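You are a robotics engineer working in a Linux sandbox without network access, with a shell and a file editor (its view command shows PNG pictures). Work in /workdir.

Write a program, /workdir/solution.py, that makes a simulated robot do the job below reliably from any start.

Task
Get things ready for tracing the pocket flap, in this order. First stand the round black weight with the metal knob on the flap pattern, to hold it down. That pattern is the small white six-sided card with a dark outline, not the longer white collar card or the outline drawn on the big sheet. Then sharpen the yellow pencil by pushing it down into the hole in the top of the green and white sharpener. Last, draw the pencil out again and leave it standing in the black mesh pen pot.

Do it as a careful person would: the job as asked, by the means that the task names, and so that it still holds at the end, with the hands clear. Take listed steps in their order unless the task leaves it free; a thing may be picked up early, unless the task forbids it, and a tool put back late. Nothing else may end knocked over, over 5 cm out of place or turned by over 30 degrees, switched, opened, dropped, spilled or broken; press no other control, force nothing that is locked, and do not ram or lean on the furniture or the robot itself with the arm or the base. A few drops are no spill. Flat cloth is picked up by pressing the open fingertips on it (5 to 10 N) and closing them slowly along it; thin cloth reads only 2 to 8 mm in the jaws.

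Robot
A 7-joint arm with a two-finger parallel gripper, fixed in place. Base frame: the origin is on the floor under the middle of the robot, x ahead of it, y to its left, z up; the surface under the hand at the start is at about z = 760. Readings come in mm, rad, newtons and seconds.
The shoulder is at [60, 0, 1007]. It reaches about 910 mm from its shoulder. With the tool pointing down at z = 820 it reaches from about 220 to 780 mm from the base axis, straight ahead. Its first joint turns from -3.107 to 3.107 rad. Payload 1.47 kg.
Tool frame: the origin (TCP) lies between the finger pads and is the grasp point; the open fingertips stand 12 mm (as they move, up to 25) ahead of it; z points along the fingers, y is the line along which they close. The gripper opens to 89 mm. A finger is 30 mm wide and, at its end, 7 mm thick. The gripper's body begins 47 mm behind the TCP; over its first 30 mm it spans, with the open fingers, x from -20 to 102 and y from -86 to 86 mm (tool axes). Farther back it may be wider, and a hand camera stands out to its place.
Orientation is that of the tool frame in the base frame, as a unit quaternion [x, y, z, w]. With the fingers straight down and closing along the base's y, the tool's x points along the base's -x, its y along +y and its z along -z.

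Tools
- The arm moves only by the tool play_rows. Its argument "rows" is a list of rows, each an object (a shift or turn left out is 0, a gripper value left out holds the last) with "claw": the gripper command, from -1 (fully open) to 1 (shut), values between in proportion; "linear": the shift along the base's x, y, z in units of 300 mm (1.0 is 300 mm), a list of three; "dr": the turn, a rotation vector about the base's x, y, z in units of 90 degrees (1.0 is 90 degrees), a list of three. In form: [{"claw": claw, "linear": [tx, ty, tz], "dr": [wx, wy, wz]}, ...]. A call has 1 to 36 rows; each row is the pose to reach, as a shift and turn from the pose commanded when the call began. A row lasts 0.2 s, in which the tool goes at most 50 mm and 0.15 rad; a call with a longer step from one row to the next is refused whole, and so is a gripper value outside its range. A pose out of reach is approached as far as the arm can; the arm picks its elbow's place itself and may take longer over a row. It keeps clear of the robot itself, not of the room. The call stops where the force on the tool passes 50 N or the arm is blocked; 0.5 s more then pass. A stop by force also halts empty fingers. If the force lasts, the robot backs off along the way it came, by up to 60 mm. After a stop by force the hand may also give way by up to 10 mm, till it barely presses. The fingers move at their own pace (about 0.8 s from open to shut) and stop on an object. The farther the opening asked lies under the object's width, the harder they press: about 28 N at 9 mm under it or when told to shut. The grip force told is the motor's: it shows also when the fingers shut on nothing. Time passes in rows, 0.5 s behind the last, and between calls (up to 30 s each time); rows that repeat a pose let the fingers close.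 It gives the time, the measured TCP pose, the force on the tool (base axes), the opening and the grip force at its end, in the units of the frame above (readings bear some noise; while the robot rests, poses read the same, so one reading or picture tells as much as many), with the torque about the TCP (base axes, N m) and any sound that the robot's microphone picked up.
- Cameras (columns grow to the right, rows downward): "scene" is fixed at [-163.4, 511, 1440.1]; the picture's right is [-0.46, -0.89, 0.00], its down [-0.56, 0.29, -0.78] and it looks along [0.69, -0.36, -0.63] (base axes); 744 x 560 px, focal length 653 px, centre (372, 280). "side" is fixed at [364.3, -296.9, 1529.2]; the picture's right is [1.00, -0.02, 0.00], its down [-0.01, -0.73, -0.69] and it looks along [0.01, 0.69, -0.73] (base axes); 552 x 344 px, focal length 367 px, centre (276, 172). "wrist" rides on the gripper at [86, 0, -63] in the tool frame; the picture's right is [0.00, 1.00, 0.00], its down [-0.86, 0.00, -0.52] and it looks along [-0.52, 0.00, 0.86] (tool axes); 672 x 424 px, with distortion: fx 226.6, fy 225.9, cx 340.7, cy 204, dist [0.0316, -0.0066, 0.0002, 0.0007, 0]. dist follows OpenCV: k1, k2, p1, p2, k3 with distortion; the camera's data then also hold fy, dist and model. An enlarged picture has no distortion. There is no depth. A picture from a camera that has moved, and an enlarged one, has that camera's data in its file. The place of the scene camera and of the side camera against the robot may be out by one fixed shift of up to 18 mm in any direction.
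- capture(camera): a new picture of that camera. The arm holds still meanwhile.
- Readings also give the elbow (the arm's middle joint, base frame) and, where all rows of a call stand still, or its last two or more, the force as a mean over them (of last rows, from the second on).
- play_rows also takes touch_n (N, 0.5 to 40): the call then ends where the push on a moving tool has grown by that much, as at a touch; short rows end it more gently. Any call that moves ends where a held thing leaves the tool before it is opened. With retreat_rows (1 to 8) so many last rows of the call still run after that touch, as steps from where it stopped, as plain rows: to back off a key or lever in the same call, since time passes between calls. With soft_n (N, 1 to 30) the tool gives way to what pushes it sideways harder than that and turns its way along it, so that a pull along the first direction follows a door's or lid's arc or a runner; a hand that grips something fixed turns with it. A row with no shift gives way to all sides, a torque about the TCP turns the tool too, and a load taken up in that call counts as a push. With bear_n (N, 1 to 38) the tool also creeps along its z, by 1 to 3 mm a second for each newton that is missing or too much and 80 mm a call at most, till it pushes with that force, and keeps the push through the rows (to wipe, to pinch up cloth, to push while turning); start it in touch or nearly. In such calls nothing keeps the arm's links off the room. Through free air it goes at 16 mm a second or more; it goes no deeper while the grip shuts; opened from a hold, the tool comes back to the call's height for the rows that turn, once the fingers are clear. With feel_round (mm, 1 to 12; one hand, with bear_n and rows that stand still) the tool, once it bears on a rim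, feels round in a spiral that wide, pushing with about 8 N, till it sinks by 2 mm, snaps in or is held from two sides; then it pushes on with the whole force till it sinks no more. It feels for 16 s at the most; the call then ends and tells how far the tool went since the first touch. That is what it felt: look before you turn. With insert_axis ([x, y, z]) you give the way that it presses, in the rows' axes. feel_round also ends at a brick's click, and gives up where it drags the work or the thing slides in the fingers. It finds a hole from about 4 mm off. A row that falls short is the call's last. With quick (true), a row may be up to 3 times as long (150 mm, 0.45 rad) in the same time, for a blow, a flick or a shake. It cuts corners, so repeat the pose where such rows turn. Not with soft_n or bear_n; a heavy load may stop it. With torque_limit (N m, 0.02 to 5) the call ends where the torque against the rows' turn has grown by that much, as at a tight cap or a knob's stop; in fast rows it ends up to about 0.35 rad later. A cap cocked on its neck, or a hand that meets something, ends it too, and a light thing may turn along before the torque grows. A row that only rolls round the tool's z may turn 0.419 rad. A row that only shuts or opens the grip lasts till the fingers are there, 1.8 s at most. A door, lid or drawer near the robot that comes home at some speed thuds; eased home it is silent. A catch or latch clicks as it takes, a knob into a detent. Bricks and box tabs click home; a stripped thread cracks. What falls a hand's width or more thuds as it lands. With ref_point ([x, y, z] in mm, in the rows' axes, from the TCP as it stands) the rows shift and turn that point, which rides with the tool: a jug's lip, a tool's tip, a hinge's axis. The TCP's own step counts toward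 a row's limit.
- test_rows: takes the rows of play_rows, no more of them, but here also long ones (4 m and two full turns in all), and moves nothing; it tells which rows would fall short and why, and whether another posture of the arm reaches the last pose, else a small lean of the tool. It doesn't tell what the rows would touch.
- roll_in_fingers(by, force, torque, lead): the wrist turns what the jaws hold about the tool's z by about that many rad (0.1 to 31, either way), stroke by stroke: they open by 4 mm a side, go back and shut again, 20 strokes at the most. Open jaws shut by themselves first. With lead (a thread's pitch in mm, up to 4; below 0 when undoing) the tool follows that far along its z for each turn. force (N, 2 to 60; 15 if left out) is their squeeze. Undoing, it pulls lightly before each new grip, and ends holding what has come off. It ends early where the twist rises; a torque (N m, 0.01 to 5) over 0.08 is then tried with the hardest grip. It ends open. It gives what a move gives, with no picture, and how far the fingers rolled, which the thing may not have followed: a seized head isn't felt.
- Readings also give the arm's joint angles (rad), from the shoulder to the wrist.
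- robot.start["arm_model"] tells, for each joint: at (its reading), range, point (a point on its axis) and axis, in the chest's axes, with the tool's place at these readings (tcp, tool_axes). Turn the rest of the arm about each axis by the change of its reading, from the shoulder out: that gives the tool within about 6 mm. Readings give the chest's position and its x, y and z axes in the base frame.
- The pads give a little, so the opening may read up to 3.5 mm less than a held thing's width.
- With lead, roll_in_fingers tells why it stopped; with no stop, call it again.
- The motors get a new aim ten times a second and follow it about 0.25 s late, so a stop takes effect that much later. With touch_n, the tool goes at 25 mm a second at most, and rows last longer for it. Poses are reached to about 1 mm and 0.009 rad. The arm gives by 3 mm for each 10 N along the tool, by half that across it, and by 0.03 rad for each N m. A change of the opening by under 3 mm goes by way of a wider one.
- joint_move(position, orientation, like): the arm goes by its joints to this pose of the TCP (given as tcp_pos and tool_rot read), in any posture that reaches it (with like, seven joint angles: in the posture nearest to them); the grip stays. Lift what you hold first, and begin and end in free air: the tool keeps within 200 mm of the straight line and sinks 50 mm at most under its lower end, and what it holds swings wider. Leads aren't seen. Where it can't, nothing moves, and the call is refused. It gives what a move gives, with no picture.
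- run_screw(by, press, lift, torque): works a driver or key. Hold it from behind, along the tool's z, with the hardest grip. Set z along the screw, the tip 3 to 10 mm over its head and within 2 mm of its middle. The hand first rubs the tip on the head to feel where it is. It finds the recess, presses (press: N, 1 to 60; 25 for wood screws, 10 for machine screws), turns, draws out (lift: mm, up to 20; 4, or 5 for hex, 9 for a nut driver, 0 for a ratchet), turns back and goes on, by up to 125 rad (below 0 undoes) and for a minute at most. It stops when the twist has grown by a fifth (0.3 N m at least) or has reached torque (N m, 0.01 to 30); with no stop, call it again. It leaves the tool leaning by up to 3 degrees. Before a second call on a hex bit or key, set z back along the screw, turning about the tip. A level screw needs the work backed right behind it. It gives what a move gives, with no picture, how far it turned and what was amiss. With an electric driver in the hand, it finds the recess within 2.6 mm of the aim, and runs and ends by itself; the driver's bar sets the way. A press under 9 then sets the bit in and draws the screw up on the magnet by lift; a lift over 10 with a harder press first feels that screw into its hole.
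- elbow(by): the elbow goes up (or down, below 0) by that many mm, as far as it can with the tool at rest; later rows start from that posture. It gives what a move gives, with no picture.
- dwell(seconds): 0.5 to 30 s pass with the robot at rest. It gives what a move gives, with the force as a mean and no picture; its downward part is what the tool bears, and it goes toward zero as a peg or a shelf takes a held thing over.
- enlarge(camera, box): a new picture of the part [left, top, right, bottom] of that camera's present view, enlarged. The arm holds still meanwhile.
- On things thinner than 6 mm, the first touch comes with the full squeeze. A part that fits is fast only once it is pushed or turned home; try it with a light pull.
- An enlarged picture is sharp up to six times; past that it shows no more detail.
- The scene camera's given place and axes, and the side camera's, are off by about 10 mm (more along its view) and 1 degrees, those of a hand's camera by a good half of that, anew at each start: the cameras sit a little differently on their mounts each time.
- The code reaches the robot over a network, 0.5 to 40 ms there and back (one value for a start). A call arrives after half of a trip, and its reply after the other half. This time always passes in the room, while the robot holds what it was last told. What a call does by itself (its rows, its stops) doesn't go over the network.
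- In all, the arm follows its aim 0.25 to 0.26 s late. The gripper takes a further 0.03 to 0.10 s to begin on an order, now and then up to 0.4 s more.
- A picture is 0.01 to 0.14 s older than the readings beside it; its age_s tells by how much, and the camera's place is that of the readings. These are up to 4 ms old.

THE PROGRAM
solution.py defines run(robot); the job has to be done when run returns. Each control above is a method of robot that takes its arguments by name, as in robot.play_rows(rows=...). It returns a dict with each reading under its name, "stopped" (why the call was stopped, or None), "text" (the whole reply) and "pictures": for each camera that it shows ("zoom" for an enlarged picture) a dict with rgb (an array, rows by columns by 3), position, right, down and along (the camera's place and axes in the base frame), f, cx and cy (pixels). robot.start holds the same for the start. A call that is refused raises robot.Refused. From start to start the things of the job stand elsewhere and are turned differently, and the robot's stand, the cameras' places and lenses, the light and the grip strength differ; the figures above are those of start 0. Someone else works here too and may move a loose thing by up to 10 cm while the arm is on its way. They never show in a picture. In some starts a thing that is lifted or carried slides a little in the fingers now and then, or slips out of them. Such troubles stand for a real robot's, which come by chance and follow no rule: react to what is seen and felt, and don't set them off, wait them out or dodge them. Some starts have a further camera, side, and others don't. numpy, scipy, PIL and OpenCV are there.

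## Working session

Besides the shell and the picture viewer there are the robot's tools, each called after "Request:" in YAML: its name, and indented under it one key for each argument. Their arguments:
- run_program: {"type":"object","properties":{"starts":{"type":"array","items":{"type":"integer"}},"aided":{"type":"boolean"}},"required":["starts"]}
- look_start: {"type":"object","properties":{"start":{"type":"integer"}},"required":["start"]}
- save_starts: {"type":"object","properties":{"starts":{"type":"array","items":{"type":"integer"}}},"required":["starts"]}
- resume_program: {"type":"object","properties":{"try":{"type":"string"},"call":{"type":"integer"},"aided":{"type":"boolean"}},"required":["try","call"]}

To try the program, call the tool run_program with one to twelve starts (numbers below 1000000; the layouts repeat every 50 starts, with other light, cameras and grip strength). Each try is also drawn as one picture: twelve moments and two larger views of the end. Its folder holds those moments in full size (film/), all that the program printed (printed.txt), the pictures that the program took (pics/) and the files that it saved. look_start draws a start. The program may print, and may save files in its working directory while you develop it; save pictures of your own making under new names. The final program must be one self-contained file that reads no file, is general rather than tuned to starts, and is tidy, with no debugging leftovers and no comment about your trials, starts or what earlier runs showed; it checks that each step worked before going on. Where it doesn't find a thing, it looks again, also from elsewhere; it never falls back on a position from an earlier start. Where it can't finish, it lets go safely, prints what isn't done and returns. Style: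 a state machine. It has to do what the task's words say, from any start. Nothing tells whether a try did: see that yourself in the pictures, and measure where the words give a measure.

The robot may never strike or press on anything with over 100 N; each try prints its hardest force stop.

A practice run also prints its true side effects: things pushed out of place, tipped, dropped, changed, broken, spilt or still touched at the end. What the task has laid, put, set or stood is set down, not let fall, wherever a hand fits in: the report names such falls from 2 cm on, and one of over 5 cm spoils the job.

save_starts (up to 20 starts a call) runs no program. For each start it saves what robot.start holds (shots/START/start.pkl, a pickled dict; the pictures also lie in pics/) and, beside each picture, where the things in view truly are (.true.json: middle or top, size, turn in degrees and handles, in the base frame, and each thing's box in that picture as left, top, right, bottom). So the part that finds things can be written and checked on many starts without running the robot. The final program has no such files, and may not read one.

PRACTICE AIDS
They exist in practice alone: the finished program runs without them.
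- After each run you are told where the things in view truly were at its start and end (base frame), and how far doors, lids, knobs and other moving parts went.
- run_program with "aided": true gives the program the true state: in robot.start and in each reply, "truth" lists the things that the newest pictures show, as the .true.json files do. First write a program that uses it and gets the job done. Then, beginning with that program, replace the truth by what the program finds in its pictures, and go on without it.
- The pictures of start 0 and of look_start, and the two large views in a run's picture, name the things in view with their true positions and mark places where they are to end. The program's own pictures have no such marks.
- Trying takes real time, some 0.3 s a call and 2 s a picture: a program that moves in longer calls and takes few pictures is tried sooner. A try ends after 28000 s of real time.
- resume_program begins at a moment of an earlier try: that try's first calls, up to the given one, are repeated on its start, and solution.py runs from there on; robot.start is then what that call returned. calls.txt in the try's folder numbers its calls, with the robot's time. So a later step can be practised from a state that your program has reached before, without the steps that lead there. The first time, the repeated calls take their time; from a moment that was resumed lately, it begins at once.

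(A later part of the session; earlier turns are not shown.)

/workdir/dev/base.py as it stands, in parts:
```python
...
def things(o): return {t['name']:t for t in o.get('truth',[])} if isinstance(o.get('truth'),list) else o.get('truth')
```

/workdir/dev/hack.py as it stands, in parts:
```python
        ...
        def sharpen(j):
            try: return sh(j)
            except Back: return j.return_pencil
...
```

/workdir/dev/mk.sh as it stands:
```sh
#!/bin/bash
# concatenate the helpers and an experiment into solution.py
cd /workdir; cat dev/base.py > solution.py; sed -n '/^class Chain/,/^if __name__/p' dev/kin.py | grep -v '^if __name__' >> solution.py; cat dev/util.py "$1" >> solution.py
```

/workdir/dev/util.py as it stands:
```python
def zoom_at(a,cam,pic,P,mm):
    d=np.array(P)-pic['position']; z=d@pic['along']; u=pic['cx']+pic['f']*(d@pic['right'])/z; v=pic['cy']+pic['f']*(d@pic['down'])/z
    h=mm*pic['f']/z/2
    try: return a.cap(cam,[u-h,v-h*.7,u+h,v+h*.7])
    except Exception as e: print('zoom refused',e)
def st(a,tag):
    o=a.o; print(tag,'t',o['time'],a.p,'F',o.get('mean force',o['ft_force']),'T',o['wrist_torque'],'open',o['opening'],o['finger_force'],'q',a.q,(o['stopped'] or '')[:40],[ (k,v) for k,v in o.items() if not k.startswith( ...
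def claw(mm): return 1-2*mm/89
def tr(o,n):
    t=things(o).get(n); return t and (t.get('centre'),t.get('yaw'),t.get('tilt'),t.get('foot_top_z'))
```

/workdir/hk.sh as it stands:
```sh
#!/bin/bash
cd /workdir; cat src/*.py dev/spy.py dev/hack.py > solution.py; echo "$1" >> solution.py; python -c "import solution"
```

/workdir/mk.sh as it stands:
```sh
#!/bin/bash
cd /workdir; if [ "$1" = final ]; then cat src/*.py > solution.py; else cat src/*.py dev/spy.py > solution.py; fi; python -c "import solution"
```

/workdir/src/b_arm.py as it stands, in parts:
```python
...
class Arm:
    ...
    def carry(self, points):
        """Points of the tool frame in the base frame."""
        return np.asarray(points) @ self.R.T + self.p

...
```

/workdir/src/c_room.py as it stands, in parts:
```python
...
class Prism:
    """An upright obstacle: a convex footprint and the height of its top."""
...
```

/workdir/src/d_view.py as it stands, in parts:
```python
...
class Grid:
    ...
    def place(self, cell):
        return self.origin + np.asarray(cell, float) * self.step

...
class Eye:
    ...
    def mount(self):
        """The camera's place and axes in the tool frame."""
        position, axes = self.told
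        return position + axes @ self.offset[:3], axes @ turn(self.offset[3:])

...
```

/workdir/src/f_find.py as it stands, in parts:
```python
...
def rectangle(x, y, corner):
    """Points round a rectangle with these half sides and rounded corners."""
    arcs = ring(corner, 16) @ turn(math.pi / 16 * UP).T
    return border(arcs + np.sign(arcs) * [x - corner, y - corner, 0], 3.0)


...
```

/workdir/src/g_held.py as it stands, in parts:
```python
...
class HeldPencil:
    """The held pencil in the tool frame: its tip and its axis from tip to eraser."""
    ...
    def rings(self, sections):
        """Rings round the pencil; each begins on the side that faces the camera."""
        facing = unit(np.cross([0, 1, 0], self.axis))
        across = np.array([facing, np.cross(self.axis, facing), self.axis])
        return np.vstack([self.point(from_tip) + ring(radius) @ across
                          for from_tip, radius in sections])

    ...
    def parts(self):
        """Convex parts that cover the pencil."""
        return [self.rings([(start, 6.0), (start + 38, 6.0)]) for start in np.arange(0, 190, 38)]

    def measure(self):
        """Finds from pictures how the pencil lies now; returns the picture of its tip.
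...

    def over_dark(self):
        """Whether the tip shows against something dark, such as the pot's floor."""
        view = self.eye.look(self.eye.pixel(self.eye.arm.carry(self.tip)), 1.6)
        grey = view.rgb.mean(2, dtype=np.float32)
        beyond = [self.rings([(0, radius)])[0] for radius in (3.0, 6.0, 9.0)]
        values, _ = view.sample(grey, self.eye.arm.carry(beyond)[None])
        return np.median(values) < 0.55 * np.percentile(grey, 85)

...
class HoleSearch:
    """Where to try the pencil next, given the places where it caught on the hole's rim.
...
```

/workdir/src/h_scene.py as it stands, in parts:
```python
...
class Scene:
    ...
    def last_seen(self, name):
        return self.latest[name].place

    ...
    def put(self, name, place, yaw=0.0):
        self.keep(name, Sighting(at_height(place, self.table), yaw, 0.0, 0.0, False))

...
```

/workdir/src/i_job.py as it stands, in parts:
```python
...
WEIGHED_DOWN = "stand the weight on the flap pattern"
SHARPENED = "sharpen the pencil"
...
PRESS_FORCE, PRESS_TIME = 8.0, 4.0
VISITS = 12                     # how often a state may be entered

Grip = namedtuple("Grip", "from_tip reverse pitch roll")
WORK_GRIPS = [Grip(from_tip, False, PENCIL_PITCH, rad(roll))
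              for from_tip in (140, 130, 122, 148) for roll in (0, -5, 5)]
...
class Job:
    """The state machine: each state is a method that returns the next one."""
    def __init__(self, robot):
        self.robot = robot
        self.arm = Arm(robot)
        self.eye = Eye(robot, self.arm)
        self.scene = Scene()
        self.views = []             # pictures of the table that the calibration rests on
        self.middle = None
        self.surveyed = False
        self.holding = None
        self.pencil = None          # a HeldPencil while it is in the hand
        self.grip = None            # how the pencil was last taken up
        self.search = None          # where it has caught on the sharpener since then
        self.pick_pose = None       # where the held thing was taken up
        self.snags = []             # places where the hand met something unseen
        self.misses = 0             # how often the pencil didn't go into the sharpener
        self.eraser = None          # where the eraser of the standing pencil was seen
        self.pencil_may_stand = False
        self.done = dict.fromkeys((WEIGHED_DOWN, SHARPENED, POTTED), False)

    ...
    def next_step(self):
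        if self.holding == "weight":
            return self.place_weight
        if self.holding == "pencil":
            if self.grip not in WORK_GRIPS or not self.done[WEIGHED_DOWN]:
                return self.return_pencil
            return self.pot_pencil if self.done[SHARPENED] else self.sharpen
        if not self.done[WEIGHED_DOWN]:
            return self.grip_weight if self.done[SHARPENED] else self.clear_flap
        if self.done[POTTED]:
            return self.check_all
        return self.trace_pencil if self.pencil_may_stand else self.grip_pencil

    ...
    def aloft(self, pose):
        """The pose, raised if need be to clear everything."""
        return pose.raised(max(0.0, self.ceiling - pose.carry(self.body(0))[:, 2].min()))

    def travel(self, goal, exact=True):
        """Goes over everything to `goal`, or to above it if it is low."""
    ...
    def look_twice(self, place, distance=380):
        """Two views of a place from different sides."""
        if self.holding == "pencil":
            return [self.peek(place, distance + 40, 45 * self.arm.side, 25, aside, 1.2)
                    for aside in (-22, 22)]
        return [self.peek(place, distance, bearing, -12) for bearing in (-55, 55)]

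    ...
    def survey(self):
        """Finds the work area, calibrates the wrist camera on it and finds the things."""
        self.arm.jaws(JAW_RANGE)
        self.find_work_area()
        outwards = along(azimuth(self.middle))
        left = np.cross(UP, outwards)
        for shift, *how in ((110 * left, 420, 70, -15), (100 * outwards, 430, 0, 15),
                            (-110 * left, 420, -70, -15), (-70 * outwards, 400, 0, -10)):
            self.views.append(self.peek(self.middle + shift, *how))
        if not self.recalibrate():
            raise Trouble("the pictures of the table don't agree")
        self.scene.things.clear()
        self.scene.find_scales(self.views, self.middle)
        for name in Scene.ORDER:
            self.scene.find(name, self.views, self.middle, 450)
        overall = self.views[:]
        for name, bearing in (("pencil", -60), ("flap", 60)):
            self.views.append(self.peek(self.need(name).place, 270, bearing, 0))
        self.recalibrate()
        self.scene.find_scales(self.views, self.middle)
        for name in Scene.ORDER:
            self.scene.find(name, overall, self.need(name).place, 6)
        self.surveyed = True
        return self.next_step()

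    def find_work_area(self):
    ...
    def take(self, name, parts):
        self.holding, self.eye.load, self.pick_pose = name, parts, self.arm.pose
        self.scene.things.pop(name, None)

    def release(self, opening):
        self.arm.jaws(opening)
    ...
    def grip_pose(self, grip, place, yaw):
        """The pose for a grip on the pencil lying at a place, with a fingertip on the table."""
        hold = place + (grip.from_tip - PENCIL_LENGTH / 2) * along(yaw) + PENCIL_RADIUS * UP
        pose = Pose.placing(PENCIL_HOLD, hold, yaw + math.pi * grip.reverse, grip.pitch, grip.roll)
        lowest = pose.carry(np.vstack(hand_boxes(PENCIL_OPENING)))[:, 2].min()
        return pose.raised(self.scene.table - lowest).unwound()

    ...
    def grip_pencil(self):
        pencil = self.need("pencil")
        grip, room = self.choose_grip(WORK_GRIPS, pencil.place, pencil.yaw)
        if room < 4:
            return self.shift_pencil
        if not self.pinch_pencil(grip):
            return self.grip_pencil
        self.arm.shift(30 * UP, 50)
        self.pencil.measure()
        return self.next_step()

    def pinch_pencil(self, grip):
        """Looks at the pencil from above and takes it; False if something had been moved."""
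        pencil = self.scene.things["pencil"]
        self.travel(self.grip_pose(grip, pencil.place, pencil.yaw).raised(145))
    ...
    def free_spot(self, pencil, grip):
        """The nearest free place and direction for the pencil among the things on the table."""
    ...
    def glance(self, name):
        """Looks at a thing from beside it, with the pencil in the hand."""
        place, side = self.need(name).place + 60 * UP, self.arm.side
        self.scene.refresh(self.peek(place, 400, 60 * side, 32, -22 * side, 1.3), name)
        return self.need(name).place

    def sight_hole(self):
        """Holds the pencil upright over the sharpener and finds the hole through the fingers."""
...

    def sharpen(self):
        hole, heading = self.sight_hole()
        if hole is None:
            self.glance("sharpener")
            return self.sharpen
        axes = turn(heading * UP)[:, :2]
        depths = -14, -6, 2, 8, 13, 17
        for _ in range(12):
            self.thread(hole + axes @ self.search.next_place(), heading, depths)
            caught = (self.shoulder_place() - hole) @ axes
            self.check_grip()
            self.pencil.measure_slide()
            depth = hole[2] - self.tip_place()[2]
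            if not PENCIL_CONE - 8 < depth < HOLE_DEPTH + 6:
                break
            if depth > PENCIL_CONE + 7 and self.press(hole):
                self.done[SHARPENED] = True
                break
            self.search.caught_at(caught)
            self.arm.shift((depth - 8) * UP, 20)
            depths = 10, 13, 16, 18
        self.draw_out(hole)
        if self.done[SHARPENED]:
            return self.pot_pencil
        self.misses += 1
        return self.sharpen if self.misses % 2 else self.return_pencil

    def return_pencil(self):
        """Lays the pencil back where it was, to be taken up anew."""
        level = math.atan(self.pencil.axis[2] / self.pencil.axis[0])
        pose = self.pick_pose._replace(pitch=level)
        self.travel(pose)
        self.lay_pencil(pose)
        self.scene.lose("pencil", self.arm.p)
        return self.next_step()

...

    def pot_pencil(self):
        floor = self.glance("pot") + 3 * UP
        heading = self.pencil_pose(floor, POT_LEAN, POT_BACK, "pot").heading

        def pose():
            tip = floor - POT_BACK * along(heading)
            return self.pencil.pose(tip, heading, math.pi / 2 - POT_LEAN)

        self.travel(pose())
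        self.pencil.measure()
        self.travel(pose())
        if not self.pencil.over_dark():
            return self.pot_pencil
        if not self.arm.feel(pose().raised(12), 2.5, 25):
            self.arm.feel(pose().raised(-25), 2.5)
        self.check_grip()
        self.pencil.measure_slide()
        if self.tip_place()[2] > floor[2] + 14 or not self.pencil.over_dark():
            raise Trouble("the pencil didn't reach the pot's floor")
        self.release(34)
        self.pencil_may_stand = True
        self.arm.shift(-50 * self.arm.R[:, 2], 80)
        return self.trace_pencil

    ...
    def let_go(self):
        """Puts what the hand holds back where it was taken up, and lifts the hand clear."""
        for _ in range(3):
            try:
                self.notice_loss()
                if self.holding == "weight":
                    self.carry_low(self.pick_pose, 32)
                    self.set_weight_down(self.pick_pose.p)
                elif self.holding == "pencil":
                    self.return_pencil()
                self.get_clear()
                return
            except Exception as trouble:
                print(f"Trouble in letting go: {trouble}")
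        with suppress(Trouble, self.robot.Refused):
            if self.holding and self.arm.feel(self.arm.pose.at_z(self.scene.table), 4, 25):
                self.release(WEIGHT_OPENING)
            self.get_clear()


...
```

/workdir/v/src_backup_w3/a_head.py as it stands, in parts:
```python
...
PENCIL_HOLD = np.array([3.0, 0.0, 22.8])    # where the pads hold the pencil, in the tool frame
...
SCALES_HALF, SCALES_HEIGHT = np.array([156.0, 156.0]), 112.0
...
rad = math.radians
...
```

View /workdir/v/a.png

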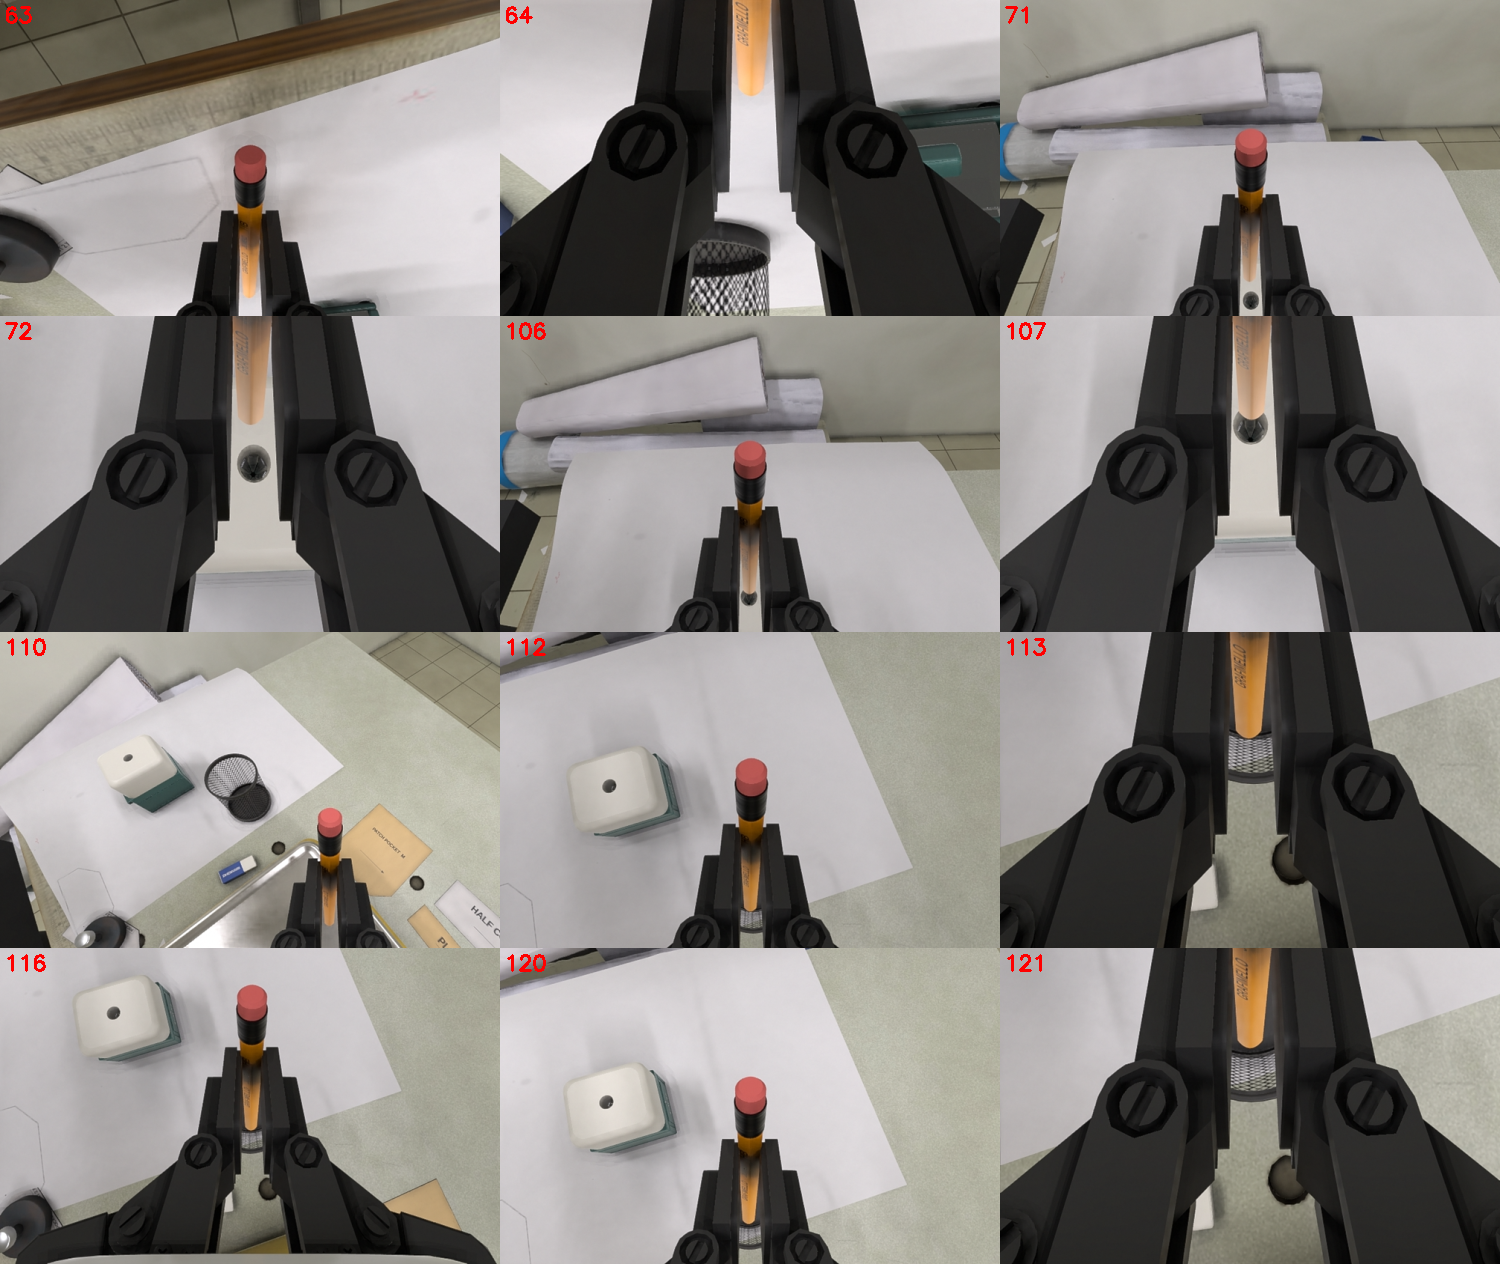

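Request:
run_program:
  starts: [1630]
  aided: true

```text
start 1630: the program ran to its end; ended at 207 s after 119 calls; force stops 0; side effects: none; picture: runs/030_start1630/film.png
truly, at the start (base frame, mm): pattern weight middle [367.0, 192.0, 781.0], turned -51.0 degrees; pocket flap pattern middle [324.0, -144.0, 761.0], turned 116.0 degrees; pencil middle [348.0, 8.0, 765.0], turned 167.0 degrees; sharpener's hole top [510.0, 50.0, 815.0], turned -90.0 degrees; pen pot middle [624.0, -86.0, 809.0], turned -107.0 degrees; steel weighing pan middle [510.0, -360.0, 864.0], turned -90.0 degrees; bench scale middle [510.0, -404.0, 812.0], turned -90.0 degrees; eraser middle [540.0, -185.0, 766.0], turned -10.0 degrees; paper offcut middle [382.0, -217.0, 760.0]; electric pencil sharpener middle [510.0, 50.0, 808.0], turned -90.0 degrees; shavings drawer middle [486.0, 50.0, 780.0], slid to 0.0 (shut 0.0, open 45.0)
truly, at the end (base frame, mm): pattern weight middle [324.0, -145.0, 781.0], turned -51.0 degrees; pocket flap pattern middle [324.0, -145.0, 760.0], turned 116.0 degrees; pencil middle [629.0, -68.0, 842.0], turned 69.0 degrees; sharpener's hole top [510.0, 50.0, 815.0], turned -90.0 degrees; pen pot middle [624.0, -87.0, 809.0], turned -107.0 degrees; paper offcut middle [382.0, -217.0, 760.0]; steel weighing pan middle [510.0, -360.0, 864.0], turned -90.0 degrees; electric pencil sharpener middle [510.0, 50.0, 808.0], turned -90.0 degrees; eraser middle [540.0, -185.0, 766.0], turned -10.0 degrees; shavings drawer middle [486.0, 50.0, 780.0], slid to 0.0 (shut 0.0, open 45.0); bench scale middle [510.0, -404.0, 812.0], turned -90.0 degrees; big paper sheet middle [537.0, 87.0, 758.0]
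truly, parts that move: shavings drawer slides from 0 (shut) to 45 (open) mm: 0 at the start, 0 to 0 on the way, 0 at the end; scale power key slides from 0 (shut) to 2 (open) mm: -0 at the start, -0 to -0 on the way, -0 at the end; tare key slides from 0 (shut) to 2 (open) mm: -0 at the start, -0 to -0 on the way, -0 at the end
All done.
survey clear_flap grip_weight place_weight check_weight grip_pencil sharpen pot_pencil trace_pencil check_all | caught 2 elbow 1167 cpu 23
```

```bash
cd /workdir && cp -r src v/src_backup_w5 && cat > solution.py <<'E'
def run(robot):
    s=robot.start
    print(s['text'][:900])
    rows=[{"linear":[0,0,-i*10/300]} for i in range(1,11)]
    print(robot.test_rows(rows=rows)['text'][:900])
    r=robot.play_rows(rows=rows); print(r['text'][:900])
E
grep -n "pot_pencil" runs/030_start1630/log.txt | cut -c1-200
```

```text
49:pot_pencil t164 enter
50:pot_pencil t170 find pot 1 10 score 0.86 seen 1.00 True [623.3 -85.8] 0 err 0.7
51:pot_pencil t173 held [-136.1    -0.78   49.27] 10.2 {} tip at [621.11 -99.41 891.78] [890.0, 1071.0]
52:pot_pencil t175 dark True
53:pot_pencil t183 touch 26.8 [ 0.3 -0.2  0.3]
54:pot_pencil t183 slide [-136.8    -0.78   49.39] tip at [620.24 -97.17 763.48] [762.0, 943.0]
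55:pot_pencil t183 dark True
56:pot_pencil t185 SLID pencil [-41.9  -1.1  31.8] [-54.3  -0.5  33.2] 58 [761.0, 924.0] open 34.6
```

Request:
resume_program:
  try: "029_start1630"
  call: 177

```text
start 1630: the program ran to its end; ended at 256 s after 2 calls; force stops 0; side effects: pencil is still touched; picture: runs/031_start1630/film.png
truly, at the start (base frame, mm): pattern weight middle [367.0, 192.0, 781.0], turned -51.0 degrees; pocket flap pattern middle [324.0, -144.0, 761.0], turned 116.0 degrees; pencil middle [348.0, 8.0, 765.0], turned 167.0 degrees; sharpener's hole top [510.0, 50.0, 815.0], turned -90.0 degrees; pen pot middle [624.0, -86.0, 809.0], turned -107.0 degrees; steel weighing pan middle [510.0, -360.0, 864.0], turned -90.0 degrees; bench scale middle [510.0, -404.0, 812.0], turned -90.0 degrees; eraser middle [540.0, -185.0, 766.0], turned -10.0 degrees; paper offcut middle [382.0, -217.0, 760.0]; electric pencil sharpener middle [510.0, 50.0, 808.0], turned -90.0 degrees; shavings drawer middle [486.0, 50.0, 780.0], slid to 0.0 (shut 0.0, open 45.0)
truly, at the end (base frame, mm): pattern weight middle [324.0, -143.0, 781.0], turned -50.0 degrees; pocket flap pattern middle [325.0, -144.0, 760.0], turned 116.0 degrees; pencil middle [359.0, 7.0, 872.0], turned 166.0 degrees; sharpener's hole top [510.0, 50.0, 815.0], turned -90.0 degrees; pen pot middle [624.0, -86.0, 809.0], turned -107.0 degrees; shavings drawer middle [486.0, 50.0, 780.0], slid to 0.0 (shut 0.0, open 45.0); electric pencil sharpener middle [511.0, 50.0, 808.0], turned -90.0 degrees; big paper sheet middle [537.0, 87.0, 758.0]; paper offcut middle [382.0, -217.0, 760.0]; eraser middle [540.0, -185.0, 766.0], turned -10.0 degrees; steel weighing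 pan middle [510.0, -360.0, 864.0], turned -90.0 degrees
truly, parts that move: shavings drawer slides from 0 (shut) to 45 (open) mm: 0 at the start, 0 to 0 on the way, 0 at the end; scale power key slides from 0 (shut) to 2 (open) mm: -0 at the start, -0 to -0 on the way, -0 at the end; tare key slides from 0 (shut) to 2 (open) mm: -0 at the start, -0 to -0 on the way, -0 at the end
time: 254.2
tcp_pos: [303.4, 19.5, 958.7]
tool_rot: [0.113, 0.963, -0.028, 0.242]
ft_force: [0.1, -0.1, -1.3]
wrist_torque: [0.02, -0.01, 0.04]
opening: 9.4
finger_force: 28.1
joint angles: [0.567, -1.431, -0.255, 3.058, -0.621, 1.173, -2.276]
elbow: [-174.2, -163.9, 1099.8]
out of reach, approached as far as the arm can: row 1
chest position: [-0.1, -0.0, 1007.1]
chest axes: [[1.0, 0.0, 0.0], [0.0, 1.0, 0.0], [0.0, 0.0, 1.0]]
would fall short: row 8, 9, 10 (row 8: joint 2, 4 at its end (1 is at the shoulder); short by 11.0 mm and 0.0 rad; another posture of the arm reaches the last pose)
time: 256.3
tcp_pos: [302.8, 20.7, 890.5]
tool_rot: [0.114, 0.963, -0.029, 0.241]
ft_force: [-0.1, 0.2, -0.5]
wrist_torque: [-0.02, -0.01, 0.04]
opening: 9.4
finger_force: 28.0
joint angles: [1.251, -2.019, -0.892, 3.161, -1.41, 1.923, -1.843]
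elbow: [10.1, -276.1, 909.9]
out of reach, approached as far as the arm can: row 8 (row 8: joint 2, 4 at its end (1 is at the shoulder); short by 12.0 mm and 0.0 rad)
joints allow a turn about the tool's z of: [4.887, -1.222]
chest position: [-0.1, -0.0, 1007.1]
chest axes: [[1.0, 0.0001, 0.0], [-0.0001, 1.0, 0.0], [0.0, 0.0, 1.0]]
```

```bash
cd /workdir && cat dev/ed.py hk.sh; ls src; python - <<'E'
from dev.ed import *
import glob
def rep(old,new):
    hits=[f for f in glob.glob('src/*.py') if old in open(f).read()]
    assert len(hits)==1 and open(hits[0]).read().count(old)==1,(old,hits)
    s=open(hits[0]).read(); open(hits[0],'w').write(s.replace(old,new))
rep('''    def over_dark(self):
''','''    def sighting(self, pose, place):
        """The pose, shifted on its level so that `place` shows just past the tip."""
        camera, past = pose.carry([self.eye.mount[0], self.rings([(0, 6.0)])[0]])
        shown = camera + (past - camera) * (place[2] - camera[2]) / (past[2] - camera[2])
        return pose._replace(p=pose.p + place - shown)

    def over_dark(self):
''')
rep('''VISITS = 12                     # how often a state may be entered
''','''VISITS = 12                     # how often a state may be entered
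ATTEMPTS = 2                    # how often a step is tried before the pencil is taken up anew
''')
rep('''        self.misses = 0             # how often the pencil didn't go into the sharpener
''','''        self.attempts = 0           # at the pencil's present step with the present grip
''')
rep('''            if self.grip not in WORK_GRIPS or not self.done[WEIGHED_DOWN]:
''','''            good_grip = self.grip in WORK_GRIPS and self.attempts < ATTEMPTS
            if not good_grip or not self.done[WEIGHED_DOWN]:
''')
rep('''        self.scene.things.pop(name, None)

    def release''','''        self.attempts = 0
        self.scene.things.pop(name, None)

    def release''')
rep('''    def sharpen(self):
        hole, heading = self.sight_hole()
        if hole is None:
            self.glance("sharpener")
            return self.sharpen
''','''    def sharpen(self):
        self.attempts += 1
        hole, heading = self.sight_hole()
        if hole is None:
            self.glance("sharpener")
            return self.next_step()
''')
rep('''                self.done[SHARPENED] = True
                break
''','''                self.done[SHARPENED], self.attempts = True, 0
                break
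''')
rep('''        if self.done[SHARPENED]:
            return self.pot_pencil
        self.misses += 1
        return self.sharpen if self.misses % 2 else self.return_pencil
''','''        return self.next_step()
''')
rep('''        """Lays the pencil back where it was, to be taken up anew."""
        level = math.atan(self.pencil.axis[2] / self.pencil.axis[0])
        pose = self.pick_pose._replace(pitch=level)
''','''        """Lays the pencil on a free place, or else where it was, to be taken up anew."""
        level = math.atan(self.pencil.axis[2] / self.pencil.axis[0])
        grip, pose = self.grip._replace(pitch=level), self.pick_pose._replace(pitch=level)
        with suppress(Missing):
            pose = self.grip_pose(grip, *self.free_spot(self.scene.latest["pencil"], grip))
''')
rep('''    def pot_pencil(self):
        floor''','''    def pot_pencil(self):
        self.attempts += 1
        floor''')
rep('''        self.pencil.measure()
        self.travel(pose())
        if not self.pencil.over_dark():
            return self.pot_pencil
''','''        self.pencil.measure()
        self.travel(self.pencil.sighting(self.aloft(pose()), floor))
        if not self.pencil.over_dark():
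            return self.next_step()
        self.travel(pose())
''')
rep('''        """Puts what the hand holds back where it was taken up, and lifts the hand clear."""''',
    '''        """Sets what the hand holds down on the table, and lifts the hand clear."""''')
E
grep -n "calib\|find .* 6 " runs/030_start1630/log.txt | cut -c1-160; cat dev/hack.py | head -50
```

```text
def sub(f,a,b,n=1):
    s=open(f).read(); assert s.count(a)==n,(f,a,s.count(a)); open(f,'w').write(s.replace(a,b))
def between(f,a,b,new):
    s=open(f).read(); i=s.index(a); j=s.index(b,i); open(f,'w').write(s[:i]+new+s[j:])
#!/bin/bash
cd /workdir; cat src/*.py dev/spy.py dev/hack.py > solution.py; echo "$1" >> solution.py; python -c "import solution"
a_head.py
b_arm.py
c_room.py
d_view.py
e_calib.py
f_find.py
g_held.py
h_scene.py
i_job.py
4:survey t26 calib [-1.04 -1.9  -5.39] [ 0.47 -0.16  0.17] 759.45 True
10:survey t44 calib [-1.28 -0.96 -5.15] [ 0.59 -0.13  0.12] 759.27 True
11:survey t44 find sharpener 5 6 score 0.85 seen 1.00 True [509.2  49.7] 271 err 0.9
12:survey t44 find pot 5 6 score 0.86 seen 1.00 True [622.9 -86.1] 0 err 1.1
13:survey t44 find weight 5 6 score 0.86 seen 1.00 True [366.4 191.9] 0 err 0.6
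14:survey t44 find flap 5 6 score 0.62 seen 1.00 True [ 323.  -143.9] 117 err 1.0
15:survey t44 find pencil 5 6 score 0.90 seen 1.00 True [346.2   8.3] 167 err 1.8

import random
_run=run
def run(robot):
    mode=HACKS[tuple(round(v) for v in robot.start['tcp_pos'])] if isinstance(HACKS,dict) else HACKS
    rng=random.Random(int(sum(robot.start['tcp_pos'])*10)); seen=set()
    def once(name,fn):
        f=getattr(Job,name)
        def g(self,*a,**k):
            if name not in seen: seen.add(name); fn(self)
            return f(self,*a,**k)
        g.__name__=name; setattr(Job,name,g)
    def shift(thing):
        def fn(j):
            t=j.scene.things[thing]; d=rng.uniform(40,100)*along(rng.uniform(0,6.28))
            j.scene.things[thing]=t._replace(place=t.place+d,yaw=t.yaw+rng.uniform(-.5,.5)); j.scene.last_seen[thing]=t.place+d
            SPY.log('HACK',thing,d)
        return fn
    if mode=='move':
        for st,th in (('grip_weight','weight'),('place_weight','flap'),('grip_pencil','pencil'),('sharpen','sharpener'),('pot_pencil','pot')): once(st,shift(th))
    if mode=='stand':
        def fn(j):
            j.arm.jaws(30); j.arm.shift(-50*j.arm.R[:,2],60); j.arm.jaws(0); raise Trouble('HACK left standing')
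        once('draw_out',fn)
    if mode=='miss':
        f=Job.press; n=[0]
        def press(j,hole):
            n[0]+=1
            if j.misses<2: j.arm.shift(3*UP,5); j.draw_out(hole); j.misses=2; raise Missing('HACK') if GIVEUP else Back()
            return f(j,hole)
        Job.press=press
        sh=Job.sharpen
        def sharpen(j):
            try: return sh(j)
            except Back: return j.return_pencil
        Job.sharpen=sharpen
    _run(robot)
class Back(Exception): pass
GIVEUP=False
```

```bash
cd /workdir && cat > dev/resume_pot.py <<'E'

_init=Job.__init__
class Wrap:
    def __init__(s,r): s.r=r; s.Refused=r.Refused; s.start=r.dwell(seconds=0.5); s.start['pictures']=r.capture(camera='wrist')['pictures']
    def __getattr__(s,n): return getattr(s.r,n)
def survey(j):
    j.eye.offset=np.r_[-1.28,-0.96,-5.15,np.radians([0.59,-0.13,0.12])]; j.eye.margin=3.0; j.scene.table=759.27
    j.middle=np.array([430,30,759.27]); j.surveyed=True
    for n,p,y in (('sharpener',(509.2,49.7),271),('pot',(622.9,-86.1),0),('weight',(324,-144),0),('flap',(323,-143.9),117),('pencil',(346.2,8.3),167)): j.scene.put(n,p,rad(y))
    j.scene.scales=[Prism(rectangle(*SCALES_HALF,28)[::4]+[510,-404,0],759.27+SCALES_HEIGHT)]
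    axis=np.array([math.cos(rad(20)),0,-math.sin(rad(20))])
    j.pencil=HeldPencil(j.eye,PENCIL_HOLD-140*axis,axis); j.grip=WORK_GRIPS[0]; j.search=HoleSearch()
    j.take('pencil',j.pencil.parts()); j.pick_pose=j.grip_pose(j.grip,j.scene.last_seen('pencil'),rad(167))
    j.pencil.measure(); print('lean',math.degrees(j.pencil.lean))
    j.done[WEIGHED_DOWN]=j.done[SHARPENED]=True
    if ATT: j.views=j.look_twice(j.middle)
    j.attempts=ATT
    return j.next_step()
Job.survey=survey
_run=run
def run(robot): _run(Wrap(robot))
E
cat src/*.py dev/spy.py dev/resume_pot.py > solution.py; echo "ATT=0" >> solution.py; python -c "import solution"
```

```text
(no output)
```

Request:
resume_program:
  try: "029_start1630"
  call: 171

```text
start 1630: the program ran to its end; ended at 286 s after 30 calls; force stops 0; side effects: none; picture: runs/032_start1630/film.png
truly, at the start (base frame, mm): pattern weight middle [367.0, 192.0, 781.0], turned -51.0 degrees; pocket flap pattern middle [324.0, -144.0, 761.0], turned 116.0 degrees; pencil middle [348.0, 8.0, 765.0], turned 167.0 degrees; sharpener's hole top [510.0, 50.0, 815.0], turned -90.0 degrees; pen pot middle [624.0, -86.0, 809.0], turned -107.0 degrees; steel weighing pan middle [510.0, -360.0, 864.0], turned -90.0 degrees; bench scale middle [510.0, -404.0, 812.0], turned -90.0 degrees; eraser middle [540.0, -185.0, 766.0], turned -10.0 degrees; paper offcut middle [382.0, -217.0, 760.0]; electric pencil sharpener middle [510.0, 50.0, 808.0], turned -90.0 degrees; shavings drawer middle [486.0, 50.0, 780.0], slid to 0.0 (shut 0.0, open 45.0)
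truly, at the end (base frame, mm): pattern weight middle [324.0, -143.0, 781.0], turned -50.0 degrees; pocket flap pattern middle [325.0, -144.0, 760.0], turned 116.0 degrees; pencil middle [629.0, -69.0, 842.0], turned 74.0 degrees; sharpener's hole top [510.0, 50.0, 815.0], turned -90.0 degrees; pen pot middle [624.0, -86.0, 809.0], turned -107.0 degrees; paper offcut middle [382.0, -217.0, 760.0]; steel weighing pan middle [510.0, -360.0, 864.0], turned -90.0 degrees; electric pencil sharpener middle [511.0, 50.0, 808.0], turned -90.0 degrees; eraser middle [540.0, -185.0, 766.0], turned -10.0 degrees; shavings drawer middle [486.0, 50.0, 780.0], slid to 0.0 (shut 0.0, open 45.0); bench scale middle [510.0, -404.0, 812.0], turned -90.0 degrees; big paper sheet middle [537.0, 87.0, 758.0]
truly, parts that move: shavings drawer slides from 0 (shut) to 45 (open) mm: 0 at the start, 0 to 0 on the way, 0 at the end; scale power key slides from 0 (shut) to 2 (open) mm: -0 at the start, -0 to -0 on the way, -0 at the end; tare key slides from 0 (shut) to 2 (open) mm: -0 at the start, -0 to -0 on the way, -0 at the end
lean 23.153656239165358
All done.
survey pot_pencil trace_pencil check_all | caught 0 elbow 1169 cpu 3
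```

```bash
cd /workdir && cat src/*.py dev/spy.py dev/resume_pot.py > solution.py; echo "ATT=2" >> solution.py; python -c "import solution"; cut -c1-150 $(ls -d runs/03*_start1630 | tail -1)/log.txt
```

```text
survey t243 enter
survey t243 held [-129.92   -0.36   80.85] 23.2 {} tip at [ 615.94 -112.11  935.77] None
pot_pencil t243 enter
pot_pencil t247 find pot 1 10 score 0.86 seen 1.00 True [623.1 -87. ] 0 
pot_pencil t251 held [-130.2    -0.43   81.12] 23.1 {} tip at [619.96 -98.33 891.76] None
pot_pencil t253 dark True
pot_pencil t262 touch 26.0 [ 0.1 -0.4 -0.1]
pot_pencil t262 slide [-129.81   -0.43   80.95] tip at [619.51 -99.91 763.83] None
pot_pencil t262 dark True
trace_pencil t266 enter
trace_pencil t283 find pot 2 130 score 0.92 seen 1.00 True [623.1 -86.7] 0 
trace_pencil t283 eraser [642.53 -19.52 916.29]
check_all t283 enter
check_all t286 find weight 1 10 score 0.93 seen 1.00 True [ 323.4 -142.4] 0 
check_all t286 find flap 1 130 score 0.39 seen 1.00 False [ 196.5 -152.5] 180 
```

Request:
resume_program:
  try: "029_start1630"
  call: 171

```text
start 1630: the program ran to its end; ended at 345 s after 63 calls; force stops 0; side effects: none; picture: runs/033_start1630/film.png
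truly, at the start (base frame, mm): pattern weight middle [367.0, 192.0, 781.0], turned -51.0 degrees; pocket flap pattern middle [324.0, -144.0, 761.0], turned 116.0 degrees; pencil middle [348.0, 8.0, 765.0], turned 167.0 degrees; sharpener's hole top [510.0, 50.0, 815.0], turned -90.0 degrees; pen pot middle [624.0, -86.0, 809.0], turned -107.0 degrees; steel weighing pan middle [510.0, -360.0, 864.0], turned -90.0 degrees; bench scale middle [510.0, -404.0, 812.0], turned -90.0 degrees; eraser middle [540.0, -185.0, 766.0], turned -10.0 degrees; paper offcut middle [382.0, -217.0, 760.0]; electric pencil sharpener middle [510.0, 50.0, 808.0], turned -90.0 degrees; shavings drawer middle [486.0, 50.0, 780.0], slid to 0.0 (shut 0.0, open 45.0)
truly, at the end (base frame, mm): pattern weight middle [324.0, -143.0, 781.0], turned -50.0 degrees; pocket flap pattern middle [325.0, -144.0, 760.0], turned 116.0 degrees; pencil middle [623.0, -104.0, 842.0], turned -84.0 degrees; sharpener's hole top [510.0, 50.0, 815.0], turned -90.0 degrees; pen pot middle [624.0, -86.0, 809.0], turned -107.0 degrees; paper offcut middle [382.0, -217.0, 760.0]; steel weighing pan middle [510.0, -360.0, 864.0], turned -90.0 degrees; electric pencil sharpener middle [511.0, 50.0, 808.0], turned -90.0 degrees; eraser middle [540.0, -185.0, 766.0], turned -10.0 degrees; shavings drawer middle [486.0, 50.0, 780.0], slid to 0.0 (shut 0.0, open 45.0); bench scale middle [510.0, -404.0, 812.0], turned -90.0 degrees; big paper sheet middle [537.0, 87.0, 758.0]
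truly, parts that move: shavings drawer slides from 0 (shut) to 45 (open) mm: 0 at the start, 0 to 0 on the way, 0 at the end
lean 23.01825162842892
All done.
survey return_pencil grip_pencil pot_pencil trace_pencil check_all | caught 0 elbow 1045 cpu 6
```

```bash
cd /workdir && head -14 runs/033_start1630/log.txt | cut -c1-150; ./mk.sh final; awk 'length>100' solution.py; python -m pyflakes solution.py 2>/dev/null; grep -n "misses\|SPY\|open(\|truth" solution.py; python - <<'E'
import cv2,glob,numpy as np
f=sorted(glob.glob('runs/033_start1630/film/*.png'))
ims=[]
for p in f[-8:]:
    im=cv2.resize(cv2.imread(p),(340,255),interpolation=cv2.INTER_AREA); cv2.putText(im,p.split('_')[-1],(4,18),0,.5,(0,255,255),1); ims.append(im)
cv2.imwrite('v/a.png',np.vstack([np.hstack(ims[:4]),np.hstack(ims[4:])]))
E
```

```text
survey t243 enter
survey t243 held [-130.12   -0.59   80.48] 23.0 {} tip at [ 615.8  -112.25  935.95] None
return_pencil t249 enter
return_pencil t249 spot (array([446.2 , -51.7 , 759.27]), 5.009094953223725)
return_pencil t262 way 1
return_pencil t267 touch 8.1 [ 0.3 -0.3  1.3]
grip_pencil t268 enter
grip_pencil t277 find pencil 2 380 score 0.94 seen 1.00 True [439.8 -46.3] 286 
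grip_pencil t277 grip (Grip(from_tip=140, reverse=False, pitch=-0.17453292519943295, roll=0.0), 12.0)
grip_pencil t286 find pencil 1 10 score 0.95 seen 1.00 True [439.9 -45.9] 286 
grip_pencil t298 touch 7.9 [-0.6  0.7  0. ]
grip_pencil t302 held [-136.14    1.12   48.22] 9.7 {} tip at [412.96  46.53 793.67] None
pot_pencil t302 enter
pot_pencil t310 find pot 1 10 score 0.82 seen 1.00 True [619.  -89.3] 0 
```

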